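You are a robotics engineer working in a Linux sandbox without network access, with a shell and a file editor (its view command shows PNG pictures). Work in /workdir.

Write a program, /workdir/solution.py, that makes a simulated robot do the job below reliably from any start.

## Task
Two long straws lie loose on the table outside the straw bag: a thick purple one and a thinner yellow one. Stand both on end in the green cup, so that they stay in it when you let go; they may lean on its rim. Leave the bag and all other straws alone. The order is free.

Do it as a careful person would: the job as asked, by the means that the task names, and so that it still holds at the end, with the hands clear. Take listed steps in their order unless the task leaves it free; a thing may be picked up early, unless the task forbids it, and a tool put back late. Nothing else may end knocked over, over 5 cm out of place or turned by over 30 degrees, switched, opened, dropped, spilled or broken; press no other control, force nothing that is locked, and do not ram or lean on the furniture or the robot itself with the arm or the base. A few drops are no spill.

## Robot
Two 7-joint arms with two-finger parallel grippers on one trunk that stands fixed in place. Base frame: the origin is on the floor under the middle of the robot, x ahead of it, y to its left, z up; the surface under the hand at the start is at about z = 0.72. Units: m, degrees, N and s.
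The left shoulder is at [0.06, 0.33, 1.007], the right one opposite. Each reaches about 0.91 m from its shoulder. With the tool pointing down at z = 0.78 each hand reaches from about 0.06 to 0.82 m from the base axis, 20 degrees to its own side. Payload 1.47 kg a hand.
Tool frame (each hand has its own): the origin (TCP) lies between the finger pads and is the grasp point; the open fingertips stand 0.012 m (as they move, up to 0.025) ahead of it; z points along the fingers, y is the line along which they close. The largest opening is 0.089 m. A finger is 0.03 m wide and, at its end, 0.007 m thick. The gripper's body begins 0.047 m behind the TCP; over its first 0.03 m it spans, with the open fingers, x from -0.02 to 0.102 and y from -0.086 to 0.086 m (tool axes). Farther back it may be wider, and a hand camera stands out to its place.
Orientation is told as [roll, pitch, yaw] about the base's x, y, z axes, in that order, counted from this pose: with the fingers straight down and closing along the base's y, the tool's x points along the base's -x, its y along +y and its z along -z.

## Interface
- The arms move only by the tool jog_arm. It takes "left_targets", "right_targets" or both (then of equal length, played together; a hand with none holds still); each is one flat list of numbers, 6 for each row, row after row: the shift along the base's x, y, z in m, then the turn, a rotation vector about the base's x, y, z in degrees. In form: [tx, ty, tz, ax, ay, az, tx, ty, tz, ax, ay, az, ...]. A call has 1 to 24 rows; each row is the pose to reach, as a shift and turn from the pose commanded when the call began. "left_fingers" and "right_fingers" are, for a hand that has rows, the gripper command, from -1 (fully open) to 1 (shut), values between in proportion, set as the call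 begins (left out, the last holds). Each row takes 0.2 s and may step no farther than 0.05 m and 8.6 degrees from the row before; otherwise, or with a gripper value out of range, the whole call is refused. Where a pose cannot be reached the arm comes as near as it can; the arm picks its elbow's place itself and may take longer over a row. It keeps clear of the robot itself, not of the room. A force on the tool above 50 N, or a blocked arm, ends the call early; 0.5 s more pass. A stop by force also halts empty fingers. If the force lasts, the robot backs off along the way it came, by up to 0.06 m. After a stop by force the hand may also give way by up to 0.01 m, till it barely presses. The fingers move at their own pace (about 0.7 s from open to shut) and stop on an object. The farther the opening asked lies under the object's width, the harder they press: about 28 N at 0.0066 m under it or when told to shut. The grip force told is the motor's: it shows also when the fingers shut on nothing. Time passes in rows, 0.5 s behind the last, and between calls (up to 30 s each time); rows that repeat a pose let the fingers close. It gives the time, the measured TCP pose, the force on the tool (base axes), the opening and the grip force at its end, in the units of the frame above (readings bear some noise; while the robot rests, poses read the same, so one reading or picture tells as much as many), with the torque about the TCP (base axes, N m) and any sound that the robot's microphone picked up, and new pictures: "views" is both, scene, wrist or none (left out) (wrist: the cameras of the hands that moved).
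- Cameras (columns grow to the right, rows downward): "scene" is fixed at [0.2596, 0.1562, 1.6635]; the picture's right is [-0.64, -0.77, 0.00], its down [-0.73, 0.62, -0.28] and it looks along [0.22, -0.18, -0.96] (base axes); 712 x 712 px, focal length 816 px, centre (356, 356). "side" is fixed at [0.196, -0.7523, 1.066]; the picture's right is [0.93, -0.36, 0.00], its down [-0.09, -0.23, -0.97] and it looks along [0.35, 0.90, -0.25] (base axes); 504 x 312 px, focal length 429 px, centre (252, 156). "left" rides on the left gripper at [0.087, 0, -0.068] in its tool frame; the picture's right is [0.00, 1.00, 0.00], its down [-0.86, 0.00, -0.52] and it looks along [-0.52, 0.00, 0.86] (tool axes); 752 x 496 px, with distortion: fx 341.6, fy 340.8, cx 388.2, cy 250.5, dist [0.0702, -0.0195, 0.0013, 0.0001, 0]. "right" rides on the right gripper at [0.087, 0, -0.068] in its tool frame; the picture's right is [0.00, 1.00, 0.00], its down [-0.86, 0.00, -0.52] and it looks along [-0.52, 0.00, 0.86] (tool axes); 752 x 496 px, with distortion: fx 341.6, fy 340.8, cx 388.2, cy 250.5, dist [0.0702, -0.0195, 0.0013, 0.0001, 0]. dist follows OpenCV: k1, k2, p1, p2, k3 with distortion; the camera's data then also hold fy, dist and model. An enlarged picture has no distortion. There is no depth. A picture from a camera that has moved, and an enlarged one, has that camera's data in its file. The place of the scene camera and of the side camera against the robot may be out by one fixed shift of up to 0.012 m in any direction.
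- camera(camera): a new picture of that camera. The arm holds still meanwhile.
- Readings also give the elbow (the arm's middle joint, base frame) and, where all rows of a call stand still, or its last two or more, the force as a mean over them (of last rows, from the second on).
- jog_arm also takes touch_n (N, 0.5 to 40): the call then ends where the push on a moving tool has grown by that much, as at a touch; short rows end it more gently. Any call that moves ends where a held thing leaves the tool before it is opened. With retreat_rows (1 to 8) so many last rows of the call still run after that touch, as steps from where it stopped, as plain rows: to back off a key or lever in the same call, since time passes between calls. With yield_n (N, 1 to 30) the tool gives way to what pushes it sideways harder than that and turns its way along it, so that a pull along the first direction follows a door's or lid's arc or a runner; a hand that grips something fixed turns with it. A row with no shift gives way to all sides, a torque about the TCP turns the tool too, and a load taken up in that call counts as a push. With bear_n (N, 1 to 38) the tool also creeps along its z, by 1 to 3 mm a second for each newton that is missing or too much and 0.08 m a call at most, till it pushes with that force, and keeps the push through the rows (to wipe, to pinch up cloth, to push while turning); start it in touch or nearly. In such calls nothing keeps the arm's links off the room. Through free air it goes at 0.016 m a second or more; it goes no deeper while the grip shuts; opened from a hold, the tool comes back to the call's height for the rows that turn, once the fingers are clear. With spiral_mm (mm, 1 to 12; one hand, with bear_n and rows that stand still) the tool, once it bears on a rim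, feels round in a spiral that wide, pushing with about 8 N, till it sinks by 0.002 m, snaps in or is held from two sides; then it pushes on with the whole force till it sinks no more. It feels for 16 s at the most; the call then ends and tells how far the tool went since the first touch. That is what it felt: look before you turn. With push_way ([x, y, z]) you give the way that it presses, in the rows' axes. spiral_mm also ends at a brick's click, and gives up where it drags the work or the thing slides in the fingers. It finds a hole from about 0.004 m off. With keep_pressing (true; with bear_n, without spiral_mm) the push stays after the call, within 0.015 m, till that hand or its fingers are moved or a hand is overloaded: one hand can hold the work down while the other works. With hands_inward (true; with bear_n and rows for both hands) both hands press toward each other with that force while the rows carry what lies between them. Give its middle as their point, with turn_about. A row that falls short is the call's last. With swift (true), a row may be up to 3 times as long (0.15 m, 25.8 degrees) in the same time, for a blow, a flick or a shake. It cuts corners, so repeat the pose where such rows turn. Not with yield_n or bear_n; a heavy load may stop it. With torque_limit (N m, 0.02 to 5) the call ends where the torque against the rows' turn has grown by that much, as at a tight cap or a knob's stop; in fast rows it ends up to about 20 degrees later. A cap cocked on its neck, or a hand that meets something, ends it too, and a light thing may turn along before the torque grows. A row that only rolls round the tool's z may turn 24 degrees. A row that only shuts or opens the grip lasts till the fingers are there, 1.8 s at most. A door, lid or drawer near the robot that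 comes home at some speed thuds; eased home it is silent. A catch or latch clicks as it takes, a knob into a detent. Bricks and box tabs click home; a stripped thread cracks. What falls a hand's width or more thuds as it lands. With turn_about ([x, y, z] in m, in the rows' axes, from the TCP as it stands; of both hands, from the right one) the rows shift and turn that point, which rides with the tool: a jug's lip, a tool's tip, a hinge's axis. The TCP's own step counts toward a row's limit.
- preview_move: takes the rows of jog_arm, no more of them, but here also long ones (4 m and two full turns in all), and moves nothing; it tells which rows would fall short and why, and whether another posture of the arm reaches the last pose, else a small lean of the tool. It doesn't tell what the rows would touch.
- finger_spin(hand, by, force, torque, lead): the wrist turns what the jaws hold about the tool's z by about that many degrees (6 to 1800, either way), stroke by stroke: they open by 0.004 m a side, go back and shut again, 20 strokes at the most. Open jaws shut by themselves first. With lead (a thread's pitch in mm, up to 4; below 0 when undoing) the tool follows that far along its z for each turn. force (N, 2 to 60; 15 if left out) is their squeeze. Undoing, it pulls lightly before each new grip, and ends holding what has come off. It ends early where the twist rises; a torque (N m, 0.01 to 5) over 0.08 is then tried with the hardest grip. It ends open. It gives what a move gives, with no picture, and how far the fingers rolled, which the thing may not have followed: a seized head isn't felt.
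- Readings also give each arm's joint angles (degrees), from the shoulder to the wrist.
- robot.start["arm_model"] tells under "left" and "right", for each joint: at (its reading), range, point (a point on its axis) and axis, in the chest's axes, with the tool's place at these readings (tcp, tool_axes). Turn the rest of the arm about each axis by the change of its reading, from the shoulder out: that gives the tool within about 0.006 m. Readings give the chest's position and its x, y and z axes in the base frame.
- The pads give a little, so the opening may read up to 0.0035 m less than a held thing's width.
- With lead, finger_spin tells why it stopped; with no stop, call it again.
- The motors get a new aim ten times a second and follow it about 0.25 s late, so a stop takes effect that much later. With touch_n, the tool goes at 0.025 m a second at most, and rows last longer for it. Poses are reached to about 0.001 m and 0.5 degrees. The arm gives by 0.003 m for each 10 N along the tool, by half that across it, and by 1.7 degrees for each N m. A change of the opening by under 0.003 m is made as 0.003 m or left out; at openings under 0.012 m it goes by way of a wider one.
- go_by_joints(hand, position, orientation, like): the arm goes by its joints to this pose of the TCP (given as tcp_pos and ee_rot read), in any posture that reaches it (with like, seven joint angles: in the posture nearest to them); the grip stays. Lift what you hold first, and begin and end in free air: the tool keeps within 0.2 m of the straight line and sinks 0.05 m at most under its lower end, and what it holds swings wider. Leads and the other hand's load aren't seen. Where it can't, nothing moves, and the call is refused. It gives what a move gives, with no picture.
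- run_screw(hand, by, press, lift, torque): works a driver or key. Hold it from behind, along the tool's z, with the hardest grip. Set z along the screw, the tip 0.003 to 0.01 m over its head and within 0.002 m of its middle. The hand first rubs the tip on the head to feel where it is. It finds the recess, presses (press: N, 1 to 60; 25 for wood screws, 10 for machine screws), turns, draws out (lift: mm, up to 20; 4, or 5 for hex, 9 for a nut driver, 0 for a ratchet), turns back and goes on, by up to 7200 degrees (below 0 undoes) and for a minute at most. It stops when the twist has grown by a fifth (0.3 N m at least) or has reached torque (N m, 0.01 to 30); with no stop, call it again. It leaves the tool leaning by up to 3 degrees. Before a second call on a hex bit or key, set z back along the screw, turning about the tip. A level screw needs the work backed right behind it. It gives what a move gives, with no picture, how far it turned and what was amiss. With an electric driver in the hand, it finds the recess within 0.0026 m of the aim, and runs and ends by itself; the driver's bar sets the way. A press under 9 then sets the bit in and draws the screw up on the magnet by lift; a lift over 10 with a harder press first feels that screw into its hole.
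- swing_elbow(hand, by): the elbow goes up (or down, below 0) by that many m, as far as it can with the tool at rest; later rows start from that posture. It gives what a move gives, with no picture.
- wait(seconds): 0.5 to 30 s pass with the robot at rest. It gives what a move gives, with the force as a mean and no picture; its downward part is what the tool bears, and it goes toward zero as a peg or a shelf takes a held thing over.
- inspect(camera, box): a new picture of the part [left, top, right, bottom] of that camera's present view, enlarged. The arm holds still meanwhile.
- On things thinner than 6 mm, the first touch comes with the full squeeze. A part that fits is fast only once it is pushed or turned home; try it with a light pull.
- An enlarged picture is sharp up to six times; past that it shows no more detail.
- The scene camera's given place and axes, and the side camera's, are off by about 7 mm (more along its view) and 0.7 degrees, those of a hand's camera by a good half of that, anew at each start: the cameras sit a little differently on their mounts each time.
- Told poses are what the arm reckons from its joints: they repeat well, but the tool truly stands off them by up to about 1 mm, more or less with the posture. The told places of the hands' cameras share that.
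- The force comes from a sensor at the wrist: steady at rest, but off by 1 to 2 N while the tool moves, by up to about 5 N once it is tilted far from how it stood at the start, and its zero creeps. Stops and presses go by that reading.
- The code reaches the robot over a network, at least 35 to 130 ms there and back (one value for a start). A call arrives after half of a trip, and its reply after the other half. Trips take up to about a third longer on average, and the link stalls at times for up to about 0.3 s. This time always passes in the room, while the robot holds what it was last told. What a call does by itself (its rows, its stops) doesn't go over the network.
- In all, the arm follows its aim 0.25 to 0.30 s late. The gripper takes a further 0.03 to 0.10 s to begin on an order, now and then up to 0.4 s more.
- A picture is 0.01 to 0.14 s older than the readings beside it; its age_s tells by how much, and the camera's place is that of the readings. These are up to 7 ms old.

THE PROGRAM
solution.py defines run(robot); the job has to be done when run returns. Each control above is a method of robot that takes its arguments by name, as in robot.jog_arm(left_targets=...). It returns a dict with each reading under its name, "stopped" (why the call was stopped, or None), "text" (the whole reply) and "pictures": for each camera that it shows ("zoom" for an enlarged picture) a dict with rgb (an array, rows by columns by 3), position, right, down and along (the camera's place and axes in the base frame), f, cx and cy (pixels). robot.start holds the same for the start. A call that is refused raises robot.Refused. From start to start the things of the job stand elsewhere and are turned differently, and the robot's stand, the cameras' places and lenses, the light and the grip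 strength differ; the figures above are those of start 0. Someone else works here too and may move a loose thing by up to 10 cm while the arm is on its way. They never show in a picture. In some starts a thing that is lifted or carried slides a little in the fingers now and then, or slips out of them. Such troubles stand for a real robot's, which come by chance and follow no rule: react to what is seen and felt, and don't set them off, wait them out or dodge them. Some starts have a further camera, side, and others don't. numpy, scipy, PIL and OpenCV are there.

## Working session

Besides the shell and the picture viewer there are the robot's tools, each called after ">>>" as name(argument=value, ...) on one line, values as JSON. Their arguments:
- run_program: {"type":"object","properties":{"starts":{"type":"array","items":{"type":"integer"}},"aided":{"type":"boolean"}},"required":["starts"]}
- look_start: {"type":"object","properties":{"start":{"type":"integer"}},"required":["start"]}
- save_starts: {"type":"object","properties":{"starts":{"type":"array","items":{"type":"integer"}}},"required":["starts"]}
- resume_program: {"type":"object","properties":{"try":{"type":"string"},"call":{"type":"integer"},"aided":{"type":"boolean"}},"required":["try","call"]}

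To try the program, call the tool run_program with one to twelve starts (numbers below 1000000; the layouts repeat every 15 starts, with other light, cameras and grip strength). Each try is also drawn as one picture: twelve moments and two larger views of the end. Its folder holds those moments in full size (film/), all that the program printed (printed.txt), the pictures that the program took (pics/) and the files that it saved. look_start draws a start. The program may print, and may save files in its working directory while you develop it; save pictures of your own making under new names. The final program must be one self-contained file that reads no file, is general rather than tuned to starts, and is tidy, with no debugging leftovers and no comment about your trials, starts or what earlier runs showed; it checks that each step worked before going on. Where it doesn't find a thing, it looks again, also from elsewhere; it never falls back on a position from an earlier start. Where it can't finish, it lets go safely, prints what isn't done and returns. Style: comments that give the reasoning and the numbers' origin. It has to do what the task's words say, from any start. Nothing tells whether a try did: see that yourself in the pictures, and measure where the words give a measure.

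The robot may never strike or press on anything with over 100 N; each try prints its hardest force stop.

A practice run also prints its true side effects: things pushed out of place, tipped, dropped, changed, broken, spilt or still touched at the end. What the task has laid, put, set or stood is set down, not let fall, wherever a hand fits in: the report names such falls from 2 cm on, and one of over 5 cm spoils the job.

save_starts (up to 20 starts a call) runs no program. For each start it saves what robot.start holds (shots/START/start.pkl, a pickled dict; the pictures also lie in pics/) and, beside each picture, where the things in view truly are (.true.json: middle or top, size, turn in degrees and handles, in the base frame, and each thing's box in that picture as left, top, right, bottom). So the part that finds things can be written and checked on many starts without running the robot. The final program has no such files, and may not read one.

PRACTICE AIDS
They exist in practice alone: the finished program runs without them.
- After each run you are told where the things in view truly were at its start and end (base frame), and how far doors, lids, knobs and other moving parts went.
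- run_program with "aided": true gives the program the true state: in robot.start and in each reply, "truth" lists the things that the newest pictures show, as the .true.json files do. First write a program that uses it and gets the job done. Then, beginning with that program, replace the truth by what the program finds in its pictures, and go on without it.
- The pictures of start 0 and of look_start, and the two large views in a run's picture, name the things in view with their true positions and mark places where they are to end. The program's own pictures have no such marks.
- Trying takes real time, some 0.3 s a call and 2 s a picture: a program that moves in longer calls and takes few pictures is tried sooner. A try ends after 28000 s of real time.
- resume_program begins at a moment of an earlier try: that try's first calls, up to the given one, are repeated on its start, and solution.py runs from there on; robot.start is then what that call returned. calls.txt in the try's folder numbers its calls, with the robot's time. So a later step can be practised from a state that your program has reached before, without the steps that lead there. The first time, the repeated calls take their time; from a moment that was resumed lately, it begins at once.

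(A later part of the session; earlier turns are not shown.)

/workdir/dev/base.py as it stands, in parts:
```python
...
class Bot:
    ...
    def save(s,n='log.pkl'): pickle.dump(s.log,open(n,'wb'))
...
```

>>> run_program(starts=[720000,720001,720002,720003,720004,720005,720006,720007,720008,720009,720010,720011])

```text
start 720000: the program ran to its end; ended at 121 s after 101 calls; force stops 0; side effects: none; picture: runs/026_start720000/film.png
truly, at the start (base frame, m): smoothie straw middle [0.446, 0.154, 0.724], turned -140.0 degrees; green cup top [0.618, 0.101, 0.724], turned -89.0 degrees; wide straw middle [0.594, -0.171, 0.726], turned 34.0 degrees; near loop of the green cup middle [0.583, 0.133, 0.793], turned to 0.0 degrees (shut 0.0, open 160.0); short bendy straw middle [0.508, -0.34, 0.723], turned 0.0 degrees; short bendy straw middle [0.508, -0.362, 0.723], turned 3.0 degrees; short bendy straw middle [0.508, -0.384, 0.723], turned 6.0 degrees; tumbler middle [0.658, -0.4, 0.766], turned -90.0 degrees; green straw cup middle [0.626, 0.102, 0.772], turned -89.0 degrees; far loop of the green cup middle [0.653, 0.069, 0.793], turned to 0.0 degrees (shut 0.0, open 160.0); tumbler middle [0.768, -0.39, 0.766], turned -90.0 degrees; teaspoon middle [0.638, -0.52, 0.727], turned -10.0 degrees; tumbler middle [0.773, -0.49, 0.766], turned -90.0 degrees; straw bag middle [0.754, 0.232, 0.731]
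truly, at the end (base frame, m): smoothie straw middle [0.62, 0.143, 0.832], turned -109.0 degrees; green cup top [0.618, 0.101, 0.724], turned -89.0 degrees; wide straw middle [0.649, 0.087, 0.824], turned -31.0 degrees; short bendy straw middle [0.508, -0.384, 0.723], turned 6.0 degrees; short bendy straw middle [0.508, -0.362, 0.723], turned 3.0 degrees; short bendy straw middle [0.508, -0.34, 0.723], turned 0.0 degrees; tumbler middle [0.658, -0.4, 0.766], turned -90.0 degrees; teaspoon middle [0.638, -0.52, 0.727], turned -10.0 degrees
truly, parts that move: near loop of the green cup turns from 0 (shut) to 160 (open) degrees: 0 at the start, 0 to 0 on the way, 0 at the end; far loop of the green cup turns from 0 (shut) to 160 (open) degrees: 0 at the start, 0 to 0 on the way, 0 at the end
Done: both straws stand in the cup.

start 720001: the program ran to its end; ended at 135 s after 105 calls; force stops 0; side effects: none; picture: runs/026_start720001/film.png
truly, at the start (base frame, m): smoothie straw middle [0.319, 0.071, 0.724], turned 49.0 degrees; green cup top [0.726, -0.038, 0.724], turned 173.0 degrees; wide straw middle [0.569, -0.01, 0.726], turned 63.0 degrees; far loop of the green cup middle [0.689, -0.068, 0.793], turned to 0.0 degrees (shut 0.0, open 160.0); short bendy straw middle [0.571, -0.29, 0.723], turned 0.0 degrees; short bendy straw middle [0.571, -0.312, 0.723], turned 3.0 degrees; straw bag middle [0.754, 0.282, 0.731]; short bendy straw middle [0.571, -0.334, 0.723], turned 6.0 degrees; green straw cup middle [0.726, -0.046, 0.772], turned 173.0 degrees; near loop of the green cup middle [0.763, -0.008, 0.793], turned to 0.0 degrees (shut 0.0, open 160.0); tumbler middle [0.721, -0.35, 0.766], turned -90.0 degrees
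truly, at the end (base frame, m): smoothie straw middle [0.721, 0.003, 0.831], turned 89.0 degrees; green cup top [0.726, -0.038, 0.724], turned 173.0 degrees; wide straw middle [0.728, -0.072, 0.824], turned 85.0 degrees; short bendy straw middle [0.571, -0.334, 0.723], turned 6.0 degrees; short bendy straw middle [0.571, -0.312, 0.723], turned 3.0 degrees; short bendy straw middle [0.571, -0.29, 0.723], turned 0.0 degrees
truly, parts that move: far loop of the green cup turns from 0 (shut) to 160 (open) degrees: 0 at the start, 0 to 0 on the way, 0 at the end; near loop of the green cup turns from 0 (shut) to 160 (open) degrees: 0 at the start, 0 to 0 on the way, 0 at the end
Done: both straws stand in the cup.

start 720002: the program ran to its end; ended at 124 s after 105 calls; force stops 0; side effects: none; picture: runs/026_start720002/film.png
truly, at the start (base frame, m): smoothie straw middle [0.35, 0.093, 0.724], turned -165.0 degrees; green cup top [0.8, -0.084, 0.724], turned -132.0 degrees; wide straw middle [0.6, -0.103, 0.726], turned 52.0 degrees; short bendy straw middle [0.571, -0.29, 0.723], turned 0.0 degrees; short bendy straw middle [0.571, -0.312, 0.723], turned 3.0 degrees; straw bag middle [0.754, 0.282, 0.731]; short bendy straw middle [0.571, -0.334, 0.723], turned 6.0 degrees; tumbler middle [0.721, -0.35, 0.766], turned -90.0 degrees; far loop of the green cup middle [0.804, -0.131, 0.793], turned to 0.0 degrees (shut 0.0, open 160.0)
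truly, at the end (base frame, m): smoothie straw middle [0.801, -0.125, 0.831], turned 82.0 degrees; green cup top [0.8, -0.084, 0.724], turned -132.0 degrees; wide straw middle [0.801, -0.05, 0.824], turned 83.0 degrees; short bendy straw middle [0.571, -0.334, 0.723], turned 6.0 degrees; short bendy straw middle [0.571, -0.312, 0.723], turned 3.0 degrees; short bendy straw middle [0.571, -0.29, 0.723], turned 0.0 degrees
truly, parts that move: far loop of the green cup turns from 0 (shut) to 160 (open) degrees: 0 at the start, 0 to 0 on the way, 0 at the end; near loop of the green cup turns from 0 (shut) to 160 (open) degrees: 0 at the start, 0 to 0 on the way, 0 at the end
Done: both straws stand in the cup.

start 720003: the program ran to its end; ended at 148 s after 112 calls; force stops 0; side effects: none; picture: runs/026_start720003/film.png
truly, at the start (base frame, m): smoothie straw middle [0.421, 0.115, 0.724], turned 44.0 degrees; green cup top [0.897, 0.072, 0.724], turned -6.0 degrees; wide straw middle [0.67, -0.001, 0.726], turned -24.0 degrees; straw bag middle [0.754, 0.282, 0.731]; short bendy straw middle [0.62, -0.259, 0.723], turned 0.0 degrees; short bendy straw middle [0.62, -0.281, 0.723], turned 3.0 degrees; short bendy straw middle [0.62, -0.303, 0.723], turned 6.0 degrees
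truly, at the end (base frame, m): smoothie straw middle [0.898, 0.031, 0.831], turned 101.0 degrees; green cup top [0.897, 0.072, 0.724], turned -6.0 degrees; wide straw middle [0.892, 0.106, 0.824], turned -76.0 degrees; short bendy straw middle [0.62, -0.303, 0.723], turned 6.0 degrees; short bendy straw middle [0.62, -0.281, 0.723], turned 3.0 degrees
truly, parts that move: near loop of the green cup turns from 0 (shut) to 160 (open) degrees: 0 at the start, 0 to 0 on the way, 0 at the end; far loop of the green cup turns from 0 (shut) to 160 (open) degrees: 0 at the start, 0 to 0 on the way, 0 at the end
Done: both straws stand in the cup.

start 720004: the program ran to its end; ended at 131 s after 98 calls; force stops 0; side effects: none; picture: runs/026_start720004/film.png
truly, at the start (base frame, m): smoothie straw middle [0.382, 0.026, 0.724], turned 67.0 degrees; green cup top [0.741, -0.114, 0.724], turned -177.0 degrees; wide straw middle [0.628, 0.006, 0.726], turned -175.0 degrees; straw bag middle [0.704, 0.232, 0.731]; short bendy straw middle [0.527, -0.34, 0.723], turned 0.0 degrees; far loop of the green cup middle [0.71, -0.15, 0.793], turned to 0.0 degrees (shut 0.0, open 160.0); short bendy straw middle [0.527, -0.362, 0.723], turned 3.0 degrees; short bendy straw middle [0.527, -0.384, 0.723], turned 6.0 degrees; near loop of the green cup middle [0.772, -0.078, 0.793], turned to 0.0 degrees (shut 0.0, open 160.0); green straw cup middle [0.742, -0.122, 0.772], turned -177.0 degrees; tumbler middle [0.677, -0.4, 0.766], turned -90.0 degrees
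truly, at the end (base frame, m): smoothie straw middle [0.752, -0.074, 0.832], turned 89.0 degrees; green cup top [0.741, -0.114, 0.724], turned -177.0 degrees; wide straw middle [0.736, -0.148, 0.824], turned -97.0 degrees; short bendy straw middle [0.527, -0.384, 0.723], turned 6.0 degrees; short bendy straw middle [0.527, -0.362, 0.723], turned 3.0 degrees; short bendy straw middle [0.527, -0.34, 0.723], turned 0.0 degrees; tumbler middle [0.677, -0.4, 0.766], turned -90.0 degrees; teaspoon middle [0.657, -0.52, 0.727], turned -10.0 degrees
truly, parts that move: far loop of the green cup turns from 0 (shut) to 160 (open) degrees: 0 at the start, 0 to 0 on the way, 0 at the end; near loop of the green cup turns from 0 (shut) to 160 (open) degrees: 0 at the start, 0 to 0 on the way, 0 at the end
Done: both straws stand in the cup.

start 720005: the program ran to its end; ended at 138 s after 110 calls; force stops 0; side effects: none; picture: runs/026_start720005/film.png
truly, at the start (base frame, m): smoothie straw middle [0.346, 0.065, 0.724], turned -124.0 degrees; green cup top [0.837, 0.067, 0.724], turned 86.0 degrees; wide straw middle [0.609, -0.087, 0.726], turned 70.0 degrees; short bendy straw middle [0.492, -0.29, 0.723], turned 0.0 degrees; short bendy straw middle [0.492, -0.312, 0.723], turned 3.0 degrees; tumbler middle [0.642, -0.35, 0.766], turned -90.0 degrees; short bendy straw middle [0.492, -0.334, 0.723], turned 6.0 degrees; tumbler middle [0.752, -0.34, 0.766], turned -90.0 degrees; teaspoon middle [0.622, -0.47, 0.727], turned -10.0 degrees; tumbler middle [0.757, -0.44, 0.766], turned -90.0 degrees; coaster middle [0.602, -0.58, 0.723], turned -90.0 degrees; water jug middle [0.742, -0.6, 0.825], turned -110.0 degrees; far loop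 of the green cup middle [0.805, 0.102, 0.793], turned to 0.0 degrees (shut 0.0, open 160.0); straw bag middle [0.754, 0.282, 0.731]
truly, at the end (base frame, m): smoothie straw middle [0.796, 0.075, 0.831], turned -2.0 degrees; green cup top [0.837, 0.067, 0.724], turned 86.0 degrees; wide straw middle [0.86, 0.041, 0.825], turned -39.0 degrees; short bendy straw middle [0.492, -0.334, 0.723], turned 6.0 degrees; short bendy straw middle [0.492, -0.312, 0.723], turned 3.0 degrees; short bendy straw middle [0.492, -0.29, 0.723], turned 0.0 degrees; tumbler middle [0.642, -0.35, 0.766], turned -90.0 degrees; teaspoon middle [0.622, -0.47, 0.727], turned -10.0 degrees; coaster middle [0.602, -0.58, 0.723], turned -90.0 degrees; water jug middle [0.742, -0.6, 0.825], turned -110.0 degrees
truly, parts that move: far loop of the green cup turns from 0 (shut) to 160 (open) degrees: 0 at the start, 0 to 0 on the way, 0 at the end; near loop of the green cup turns from 0 (shut) to 160 (open) degrees: 0 at the start, 0 to 0 on the way, 0 at the end
Done: both straws stand in the cup.

start 720006: the program ran to its end; ended at 144 s after 114 calls; force stops 0; side effects: none; picture: runs/026_start720006/film.png
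truly, at the start (base frame, m): smoothie straw middle [0.488, 0.082, 0.724], turned 61.0 degrees; green cup top [0.783, -0.245, 0.724], turned -151.0 degrees; wide straw middle [0.547, -0.277, 0.726], turned 143.0 degrees; short bendy straw middle [0.62, -0.52, 0.723], turned 0.0 degrees; far loop of the green cup middle [0.771, -0.291, 0.793], turned to 0.0 degrees (shut 0.0, open 160.0); short bendy straw middle [0.62, -0.542, 0.723], turned 3.0 degrees; short bendy straw middle [0.62, -0.564, 0.723], turned 6.0 degrees; green straw cup middle [0.788, -0.251, 0.772], turned -151.0 degrees; near loop of the green cup middle [0.795, -0.199, 0.793], turned to 0.0 degrees (shut 0.0, open 160.0); straw bag middle [0.754, 0.182, 0.731]
truly, at the end (base frame, m): smoothie straw middle [0.792, -0.286, 0.832], turned 89.0 degrees; green cup top [0.783, -0.245, 0.724], turned -151.0 degrees; wide straw middle [0.792, -0.212, 0.824], turned -109.0 degrees; short bendy straw middle [0.62, -0.52, 0.723], turned 0.0 degrees; short bendy straw middle [0.62, -0.542, 0.723], turned 3.0 degrees; short bendy straw middle [0.62, -0.564, 0.723], turned 6.0 degrees
truly, parts that move: far loop of the green cup turns from 0 (shut) to 160 (open) degrees: 0 at the start, 0 to 0 on the way, 0 at the end; near loop of the green cup turns from 0 (shut) to 160 (open) degrees: 0 at the start, 0 to 0 on the way, 0 at the end
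Done: both straws stand in the cup.

start 720007: the program ran to its end; ended at 119 s after 95 calls; force stops 0; side effects: none; picture: runs/026_start720007/film.png
truly, at the start (base frame, m): smoothie straw middle [0.382, -0.083, 0.724], turned 117.0 degrees; green cup top [0.81, -0.089, 0.724], turned -171.0 degrees; wide straw middle [0.569, -0.162, 0.726], turned -150.0 degrees; short bendy straw middle [0.57, -0.412, 0.723], turned 0.0 degrees; short bendy straw middle [0.57, -0.434, 0.723], turned 3.0 degrees; short bendy straw middle [0.57, -0.456, 0.723], turned 6.0 degrees; tumbler middle [0.72, -0.472, 0.766], turned -90.0 degrees; straw bag middle [0.704, 0.282, 0.731]; far loop of the green cup middle [0.783, -0.128, 0.793], turned to 0.0 degrees (shut 0.0, open 160.0); tumbler middle [0.83, -0.462, 0.766], turned -90.0 degrees; near loop of the green cup middle [0.837, -0.05, 0.793], turned to 0.0 degrees (shut 0.0, open 160.0); teaspoon middle [0.7, -0.592, 0.727], turned -10.0 degrees; green straw cup middle [0.812, -0.096, 0.772], turned -171.0 degrees; tumbler middle [0.835, -0.562, 0.766], turned -90.0 degrees; coaster middle [0.68, -0.702, 0.723], turned -90.0 degrees
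truly, at the end (base frame, m): smoothie straw middle [0.769, -0.099, 0.832], turned -1.0 degrees; green cup top [0.81, -0.089, 0.724], turned -171.0 degrees; wide straw middle [0.81, -0.055, 0.824], turned -100.0 degrees; short bendy straw middle [0.57, -0.434, 0.723], turned 3.0 degrees; short bendy straw middle [0.57, -0.456, 0.723], turned 6.0 degrees; short bendy straw middle [0.57, -0.412, 0.723], turned 0.0 degrees; tumbler middle [0.72, -0.472, 0.766], turned -90.0 degrees
truly, parts that move: far loop of the green cup turns from 0 (shut) to 160 (open) degrees: 0 at the start, 0 to 0 on the way, 0 at the end; near loop of the green cup turns from 0 (shut) to 160 (open) degrees: 0 at the start, 0 to 0 on the way, 0 at the end
Done: both straws stand in the cup.

start 720008: the program ran to its end; ended at 139 s after 107 calls; force stops 0; side effects: none; picture: runs/026_start720008/film.png
truly, at the start (base frame, m): smoothie straw middle [0.389, 0.033, 0.724], turned -118.0 degrees; green cup top [0.84, -0.243, 0.724], turned 100.0 degrees; wide straw middle [0.652, -0.063, 0.726], turned -157.0 degrees; straw bag middle [0.804, 0.232, 0.731]; short bendy straw middle [0.67, -0.39, 0.723], turned 0.0 degrees
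truly, at the end (base frame, m): smoothie straw middle [0.843, -0.285, 0.833], turned 77.0 degrees; green cup top [0.84, -0.243, 0.724], turned 100.0 degrees; wide straw middle [0.852, -0.212, 0.824], turned 71.0 degrees; short bendy straw middle [0.67, -0.434, 0.723], turned 6.0 degrees; short bendy straw middle [0.67, -0.412, 0.723], turned 3.0 degrees; short bendy straw middle [0.67, -0.39, 0.723], turned 0.0 degrees
truly, parts that move: far loop of the green cup turns from 0 (shut) to 160 (open) degrees: 0 at the start, 0 to 0 on the way, 0 at the end; near loop of the green cup turns from 0 (shut) to 160 (open) degrees: 0 at the start, 0 to 0 on the way, 0 at the end
Done: both straws stand in the cup.

start 720009: the program ran to its end; ended at 128 s after 101 calls; force stops 0; side effects: none; picture: runs/026_start720009/film.png
truly, at the start (base frame, m): smoothie straw middle [0.427, -0.026, 0.724], turned -178.0 degrees; green cup top [0.868, -0.015, 0.724], turned -167.0 degrees; wide straw middle [0.55, -0.16, 0.726], turned -136.0 degrees; tumbler middle [0.642, -0.4, 0.766], turned -90.0 degrees; short bendy straw middle [0.492, -0.34, 0.723], turned 0.0 degrees; short bendy straw middle [0.492, -0.362, 0.723], turned 3.0 degrees; short bendy straw middle [0.492, -0.384, 0.723], turned 6.0 degrees; tumbler middle [0.752, -0.39, 0.766], turned -90.0 degrees; teaspoon middle [0.622, -0.52, 0.727], turned -10.0 degrees; tumbler middle [0.757, -0.49, 0.766], turned -90.0 degrees; straw bag middle [0.754, 0.232, 0.731]; coaster middle [0.602, -0.63, 0.723], turned -90.0 degrees; water jug middle [0.743, -0.65, 0.825], turned -110.0 degrees; far loop of the green cup middle [0.844, -0.056, 0.793], turned to 0.0 degrees (shut 0.0, open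 160.0)
truly, at the end (base frame, m): smoothie straw middle [0.827, -0.013, 0.831], turned 7.0 degrees; green cup top [0.868, -0.015, 0.724], turned -167.0 degrees; wide straw middle [0.891, -0.041, 0.824], turned 140.0 degrees; short bendy straw middle [0.492, -0.384, 0.723], turned 6.0 degrees; short bendy straw middle [0.492, -0.362, 0.723], turned 3.0 degrees; short bendy straw middle [0.492, -0.34, 0.723], turned 0.0 degrees; tumbler middle [0.642, -0.4, 0.766], turned -90.0 degrees; teaspoon middle [0.622, -0.52, 0.727], turned -10.0 degrees; coaster middle [0.602, -0.63, 0.723], turned -90.0 degrees
truly, parts that move: far loop of the green cup turns from 0 (shut) to 160 (open) degrees: 0 at the start, 0 to 0 on the way, 0 at the end; near loop of the green cup turns from 0 (shut) to 160 (open) degrees: 0 at the start, 0 to 0 on the way, 0 at the end
Done: both straws stand in the cup.

start 720010: the program ran to its end; ended at 139 s after 106 calls; force stops 0; side effects: none; picture: runs/026_start720010/film.png
truly, at the start (base frame, m): smoothie straw middle [0.408, 0.123, 0.724], turned 43.0 degrees; green cup top [0.711, 0.103, 0.724], turned 124.0 degrees; wide straw middle [0.669, -0.111, 0.726], turned 68.0 degrees; far loop of the green cup middle [0.664, 0.111, 0.793], turned to 0.0 degrees (shut 0.0, open 160.0); short bendy straw middle [0.67, -0.355, 0.723], turned 0.0 degrees; short bendy straw middle [0.67, -0.377, 0.723], turned 3.0 degrees; green straw cup middle [0.705, 0.098, 0.772], turned 124.0 degrees; short bendy straw middle [0.67, -0.399, 0.723], turned 6.0 degrees
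truly, at the end (base frame, m): smoothie straw middle [0.677, 0.079, 0.832], turned -130.0 degrees; green cup top [0.711, 0.103, 0.724], turned 124.0 degrees; wide straw middle [0.739, 0.082, 0.824], turned 152.0 degrees; short bendy straw middle [0.67, -0.399, 0.723], turned 6.0 degrees; short bendy straw middle [0.67, -0.377, 0.723], turned 3.0 degrees; short bendy straw middle [0.67, -0.355, 0.723], turned 0.0 degrees
truly, parts that move: far loop of the green cup turns from 0 (shut) to 160 (open) degrees: 0 at the start, 0 to 0 on the way, 0 at the end; near loop of the green cup turns from 0 (shut) to 160 (open) degrees: 0 at the start, 0 to 0 on the way, 0 at the end
Done: both straws stand in the cup.

start 720011: the program ran to its end; ended at 123 s after 98 calls; force stops 0; side effects: none; picture: runs/026_start720011/film.png
truly, at the start (base frame, m): smoothie straw middle [0.287, 0.02, 0.724], turned -120.0 degrees; green cup top [0.864, 0.03, 0.724], turned -67.0 degrees; wide straw middle [0.689, -0.145, 0.726], turned 35.0 degrees; short bendy straw middle [0.524, -0.34, 0.723], turned 0.0 degrees; straw bag middle [0.704, 0.232, 0.731]; short bendy straw middle [0.524, -0.362, 0.723], turned 3.0 degrees; short bendy straw middle [0.524, -0.384, 0.723], turned 6.0 degrees; tumbler middle [0.674, -0.4, 0.766], turned -90.0 degrees; near loop of the green cup middle [0.82, 0.046, 0.793], turned to 0.0 degrees (shut 0.0, open 160.0)
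truly, at the end (base frame, m): smoothie straw middle [0.826, 0.047, 0.832], turned -8.0 degrees; green cup top [0.864, 0.03, 0.724], turned -67.0 degrees; wide straw middle [0.854, -0.003, 0.824], turned 82.0 degrees; short bendy straw middle [0.524, -0.384, 0.723], turned 6.0 degrees; short bendy straw middle [0.524, -0.362, 0.723], turned 3.0 degrees; short bendy straw middle [0.524, -0.34, 0.723], turned 0.0 degrees; tumbler middle [0.674, -0.4, 0.766], turned -90.0 degrees; teaspoon middle [0.654, -0.52, 0.727], turned -10.0 degrees
truly, parts that move: near loop of the green cup turns from 0 (shut) to 160 (open) degrees: 0 at the start, 0 to 0 on the way, 0 at the end; far loop of the green cup turns from 0 (shut) to 160 (open) degrees: 0 at the start, 0 to 0 on the way, 0 at the end
Done: both straws stand in the cup.
```

>>> run_program(starts=[720012,720013,720014])

```text
start 720012: the program ran to its end; ended at 116 s after 97 calls; force stops 0; side effects: none; picture: runs/027_start720012/film.png
truly, at the start (base frame, m): smoothie straw middle [0.447, -0.088, 0.724], turned 37.0 degrees; green cup top [0.623, 0.06, 0.724], turned 2.0 degrees; wide straw middle [0.603, -0.198, 0.726], turned 97.0 degrees; near loop of the green cup middle [0.592, 0.024, 0.793], turned to 0.0 degrees (shut 0.0, open 160.0); green straw cup middle [0.622, 0.067, 0.772], turned 2.0 degrees; short bendy straw middle [0.516, -0.34, 0.723], turned 0.0 degrees; short bendy straw middle [0.516, -0.362, 0.723], turned 3.0 degrees; short bendy straw middle [0.516, -0.384, 0.723], turned 6.0 degrees; straw bag middle [0.704, 0.232, 0.731]
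truly, at the end (base frame, m): smoothie straw middle [0.598, 0.027, 0.832], turned 65.0 degrees; green cup top [0.623, 0.06, 0.724], turned 2.0 degrees; wide straw middle [0.65, 0.038, 0.825], turned 155.0 degrees; short bendy straw middle [0.516, -0.384, 0.723], turned 6.0 degrees; short bendy straw middle [0.516, -0.362, 0.723], turned 3.0 degrees; short bendy straw middle [0.516, -0.34, 0.723], turned 0.0 degrees; tumbler middle [0.666, -0.4, 0.766], turned -90.0 degrees; teaspoon middle [0.646, -0.52, 0.727], turned -10.0 degrees
truly, parts that move: near loop of the green cup turns from 0 (shut) to 160 (open) degrees: 0 at the start, 0 to 0 on the way, 0 at the end; far loop of the green cup turns from 0 (shut) to 160 (open) degrees: 0 at the start, 0 to 0 on the way, 0 at the end
Done: both straws stand in the cup.

start 720013: the program ran to its end; ended at 117 s after 94 calls; force stops 0; side effects: none; picture: runs/027_start720013/film.png
truly, at the start (base frame, m): smoothie straw middle [0.415, 0.223, 0.724], turned -143.0 degrees; green cup top [0.59, 0.134, 0.724], turned -173.0 degrees; wide straw middle [0.494, -0.058, 0.726], turned -151.0 degrees; short bendy straw middle [0.514, -0.29, 0.723], turned 0.0 degrees; far loop of the green cup middle [0.562, 0.096, 0.793], turned to 0.0 degrees (shut 0.0, open 160.0); short bendy straw middle [0.514, -0.312, 0.723], turned 3.0 degrees; tumbler middle [0.664, -0.35, 0.766], turned -90.0 degrees; short bendy straw middle [0.514, -0.334, 0.723], turned 6.0 degrees; near loop of the green cup middle [0.618, 0.172, 0.793], turned to 0.0 degrees (shut 0.0, open 160.0); green straw cup middle [0.592, 0.127, 0.772], turned -173.0 degrees; tumbler middle [0.774, -0.34, 0.766], turned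 -90.0 degrees; straw bag middle [0.704, 0.282, 0.731]; tumbler middle [0.779, -0.44, 0.766], turned -90.0 degrees; teaspoon middle [0.644, -0.47, 0.727], turned -10.0 degrees
truly, at the end (base frame, m): smoothie straw middle [0.58, 0.174, 0.831], turned 93.0 degrees; green cup top [0.59, 0.134, 0.724], turned -173.0 degrees; wide straw middle [0.623, 0.125, 0.825], turned 155.0 degrees; short bendy straw middle [0.514, -0.334, 0.723], turned 6.0 degrees; short bendy straw middle [0.514, -0.312, 0.723], turned 3.0 degrees; short bendy straw middle [0.514, -0.29, 0.723], turned 0.0 degrees; tumbler middle [0.664, -0.35, 0.766], turned -90.0 degrees; teaspoon middle [0.644, -0.47, 0.727], turned -10.0 degrees; coaster middle [0.624, -0.58, 0.723], turned -90.0 degrees; near loop of the green cup middle [0.618, 0.172, 0.793], turned to 0.0 degrees (shut 0.0, open 160.0)
truly, parts that move: far loop of the green cup turns from 0 (shut) to 160 (open) degrees: 0 at the start, 0 to 0 on the way, 0 at the end; near loop of the green cup turns from 0 (shut) to 160 (open) degrees: 0 at the start, 0 to 0 on the way, 0 at the end
Done: both straws stand in the cup.

start 720014: the program ran to its end; ended at 124 s after 98 calls; force stops 0; side effects: none; picture: runs/027_start720014/film.png
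truly, at the start (base frame, m): smoothie straw middle [0.373, -0.119, 0.724], turned 146.0 degrees; green cup top [0.58, 0.009, 0.724], turned -59.0 degrees; wide straw middle [0.719, -0.155, 0.726], turned -157.0 degrees; near loop of the green cup middle [0.534, 0.019, 0.793], turned to 0.0 degrees (shut 0.0, open 160.0); green straw cup middle [0.586, 0.014, 0.772], turned -59.0 degrees; far loop of the green cup middle [0.626, -0.001, 0.793], turned to 0.0 degrees (shut 0.0, open 160.0); short bendy straw middle [0.576, -0.34, 0.723], turned 0.0 degrees; short bendy straw middle [0.576, -0.362, 0.723], turned 3.0 degrees; short bendy straw middle [0.576, -0.384, 0.723], turned 6.0 degrees; straw bag middle [0.754, 0.232, 0.731]
truly, at the end (base frame, m): smoothie straw middle [0.539, 0.015, 0.831], turned 2.0 degrees; green cup top [0.58, 0.009, 0.724], turned -59.0 degrees; wide straw middle [0.606, -0.013, 0.824], turned -32.0 degrees; short bendy straw middle [0.576, -0.384, 0.723], turned 6.0 degrees; short bendy straw middle [0.576, -0.362, 0.723], turned 3.0 degrees; short bendy straw middle [0.576, -0.34, 0.723], turned 0.0 degrees; tumbler middle [0.726, -0.4, 0.766], turned -90.0 degrees
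truly, parts that move: near loop of the green cup turns from 0 (shut) to 160 (open) degrees: 0 at the start, 0 to 0 on the way, 0 at the end; far loop of the green cup turns from 0 (shut) to 160 (open) degrees: 0 at the start, 0 to 0 on the way, 0 at the end
Done: both straws stand in the cup.
```

View /workdir/runs/026_start720003/film.png

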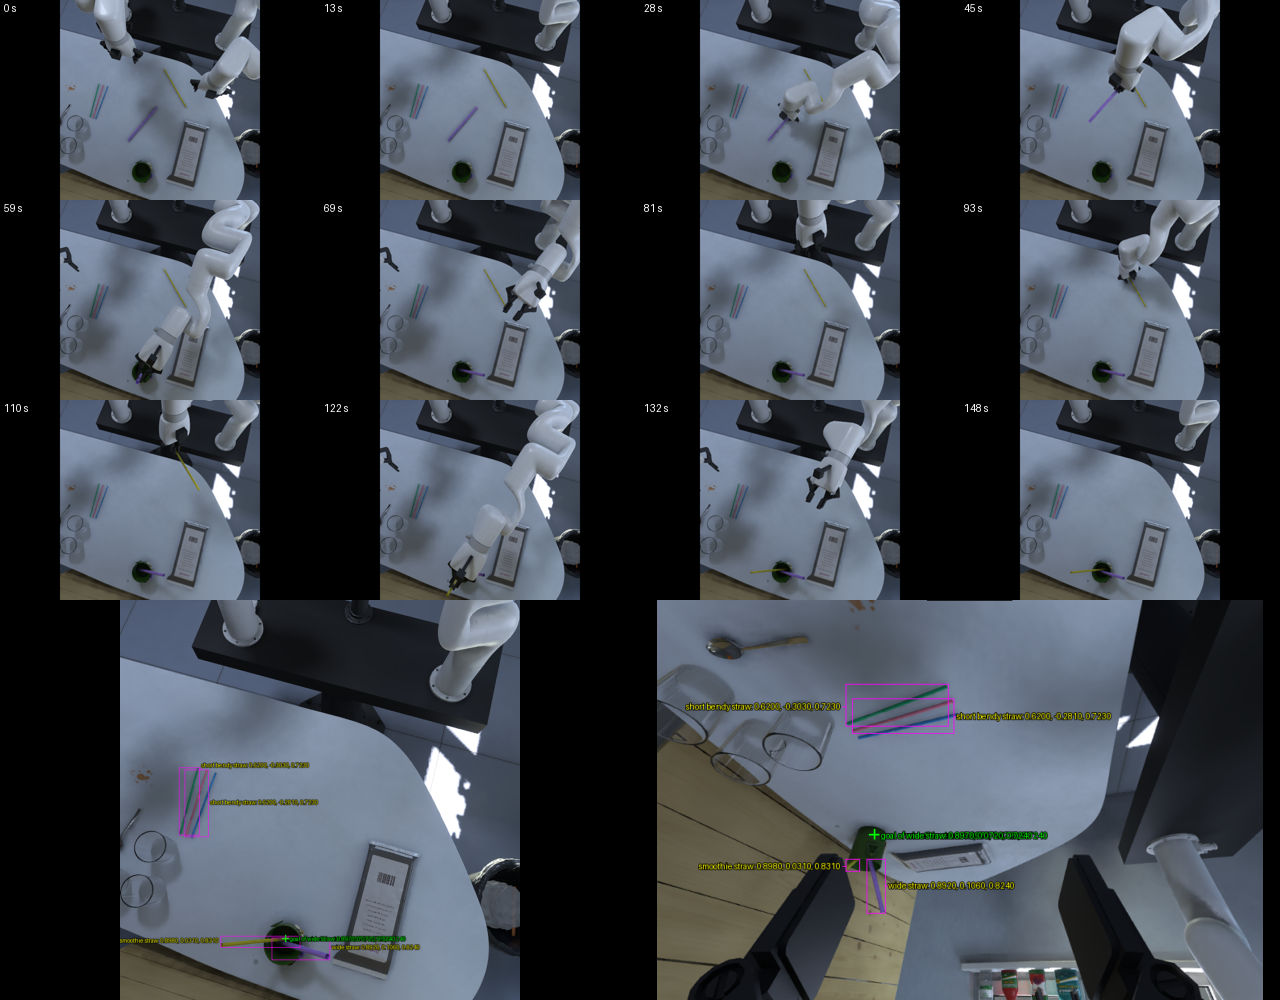

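```bash
cd /workdir && ls runs/026_start720000 runs/026_start720000/film | head -40; python3 - <<'E'
import glob
from PIL import Image, ImageDraw
ds=sorted(glob.glob('runs/02[67]_start7200*'))
W=380
m=Image.new('RGB',(5*W,3*W))
for i,d in enumerate(ds):
    im=Image.open(d+'/film.png').convert('RGB')
    w,h=im.size
    t=im.crop((0,600,w//2,h))
    t=t.crop(t.getbbox())
    t.thumbnail((W,W))
    ImageDraw.Draw(t).text((4,4),d[-6:],fill=(255,255,0))
    m.paste(t,((i%5)*W,(i//5)*W))
m.save('dev/ends.png')
E
grep -h . runs/02[67]_start7200*/printed.txt | sort | uniq -c; cat dev/src/*.py | cmp - solution.py && echo same; grep -n "open(\|pickle\|truth" solution.py
```

```text
runs/026_start720000:
calls.txt
film
film.png
pics
printed.txt
solution.py

runs/026_start720000/film:
00_0s.png
01_13s.png
02_25s.png
03_38s.png
04_46s.png
05_55s.png
06_68s.png
07_80s.png
08_90s.png
09_100s.png
10_116s.png
11_121s.png
     15 Done: both straws stand in the cup.
same
```

View /workdir/dev/ends.png

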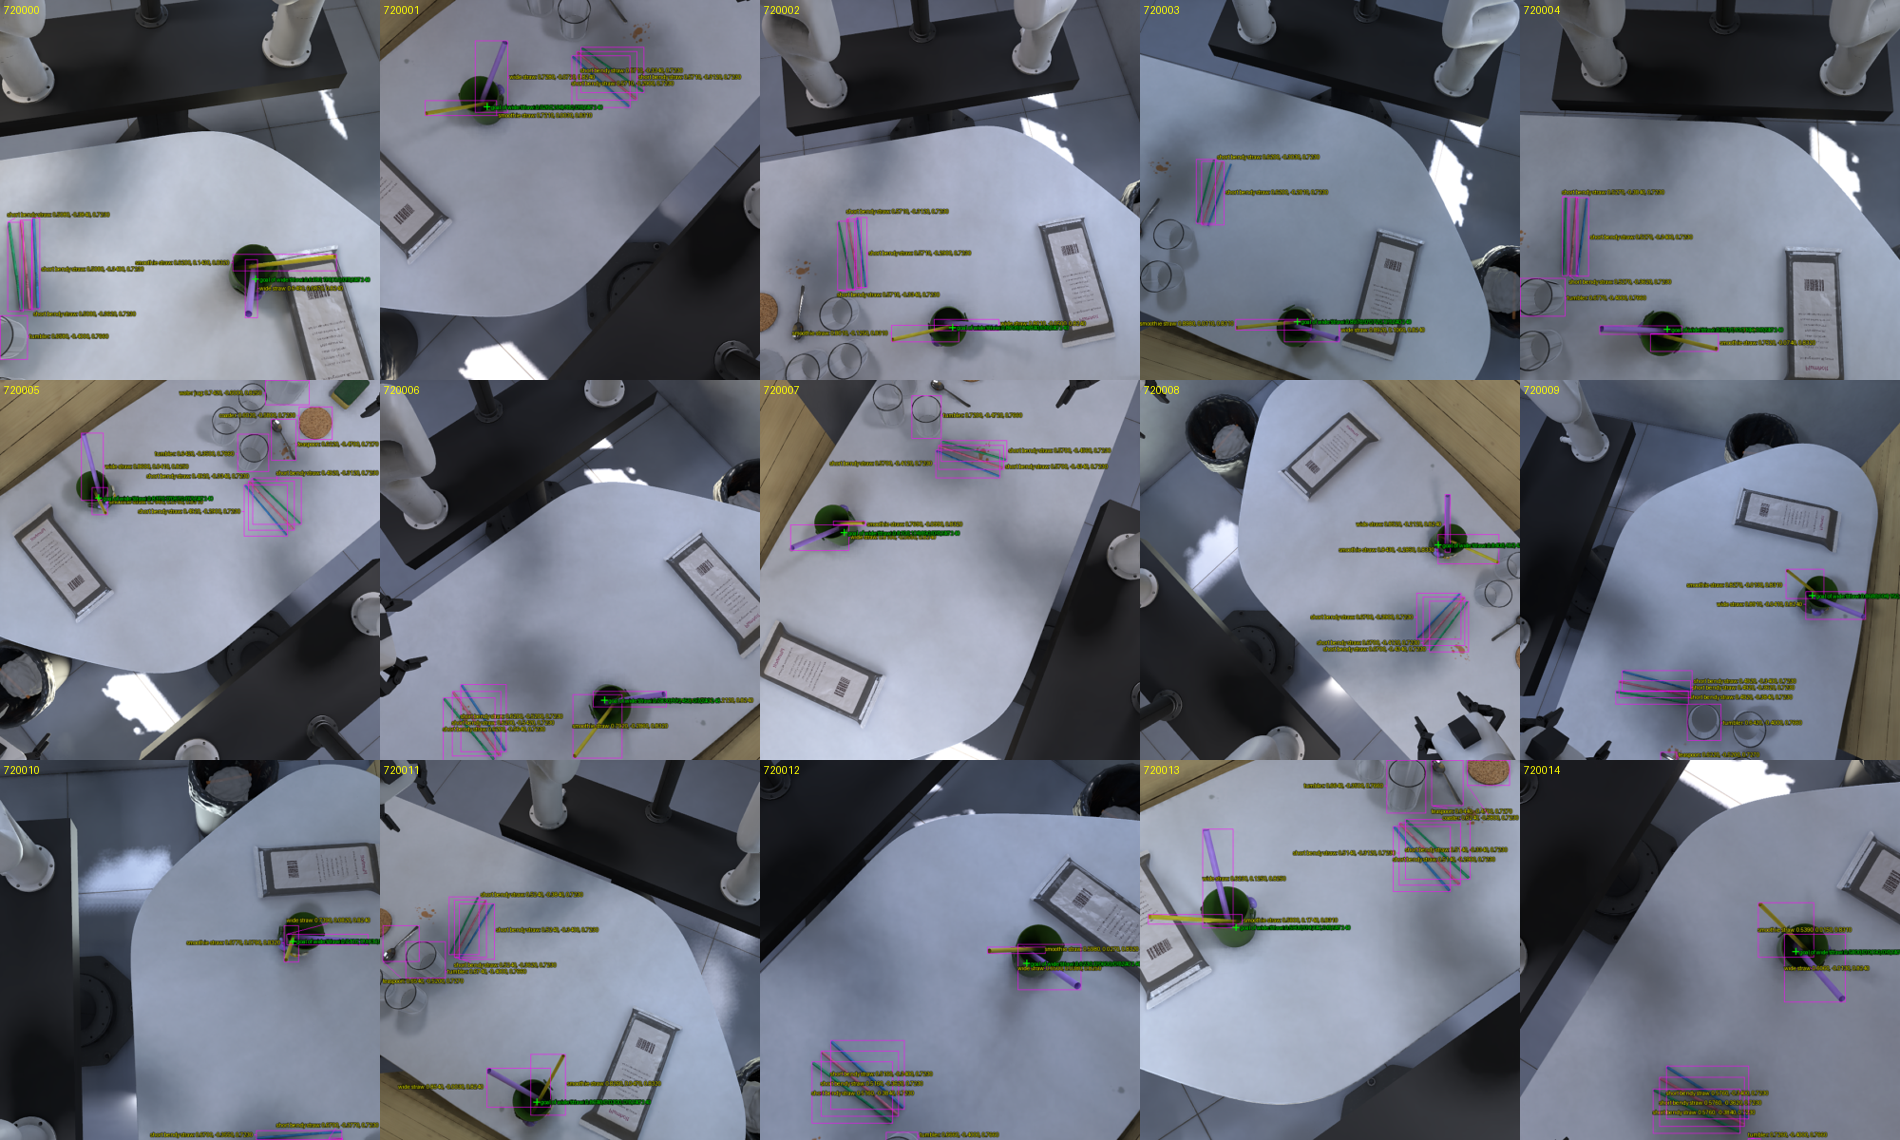

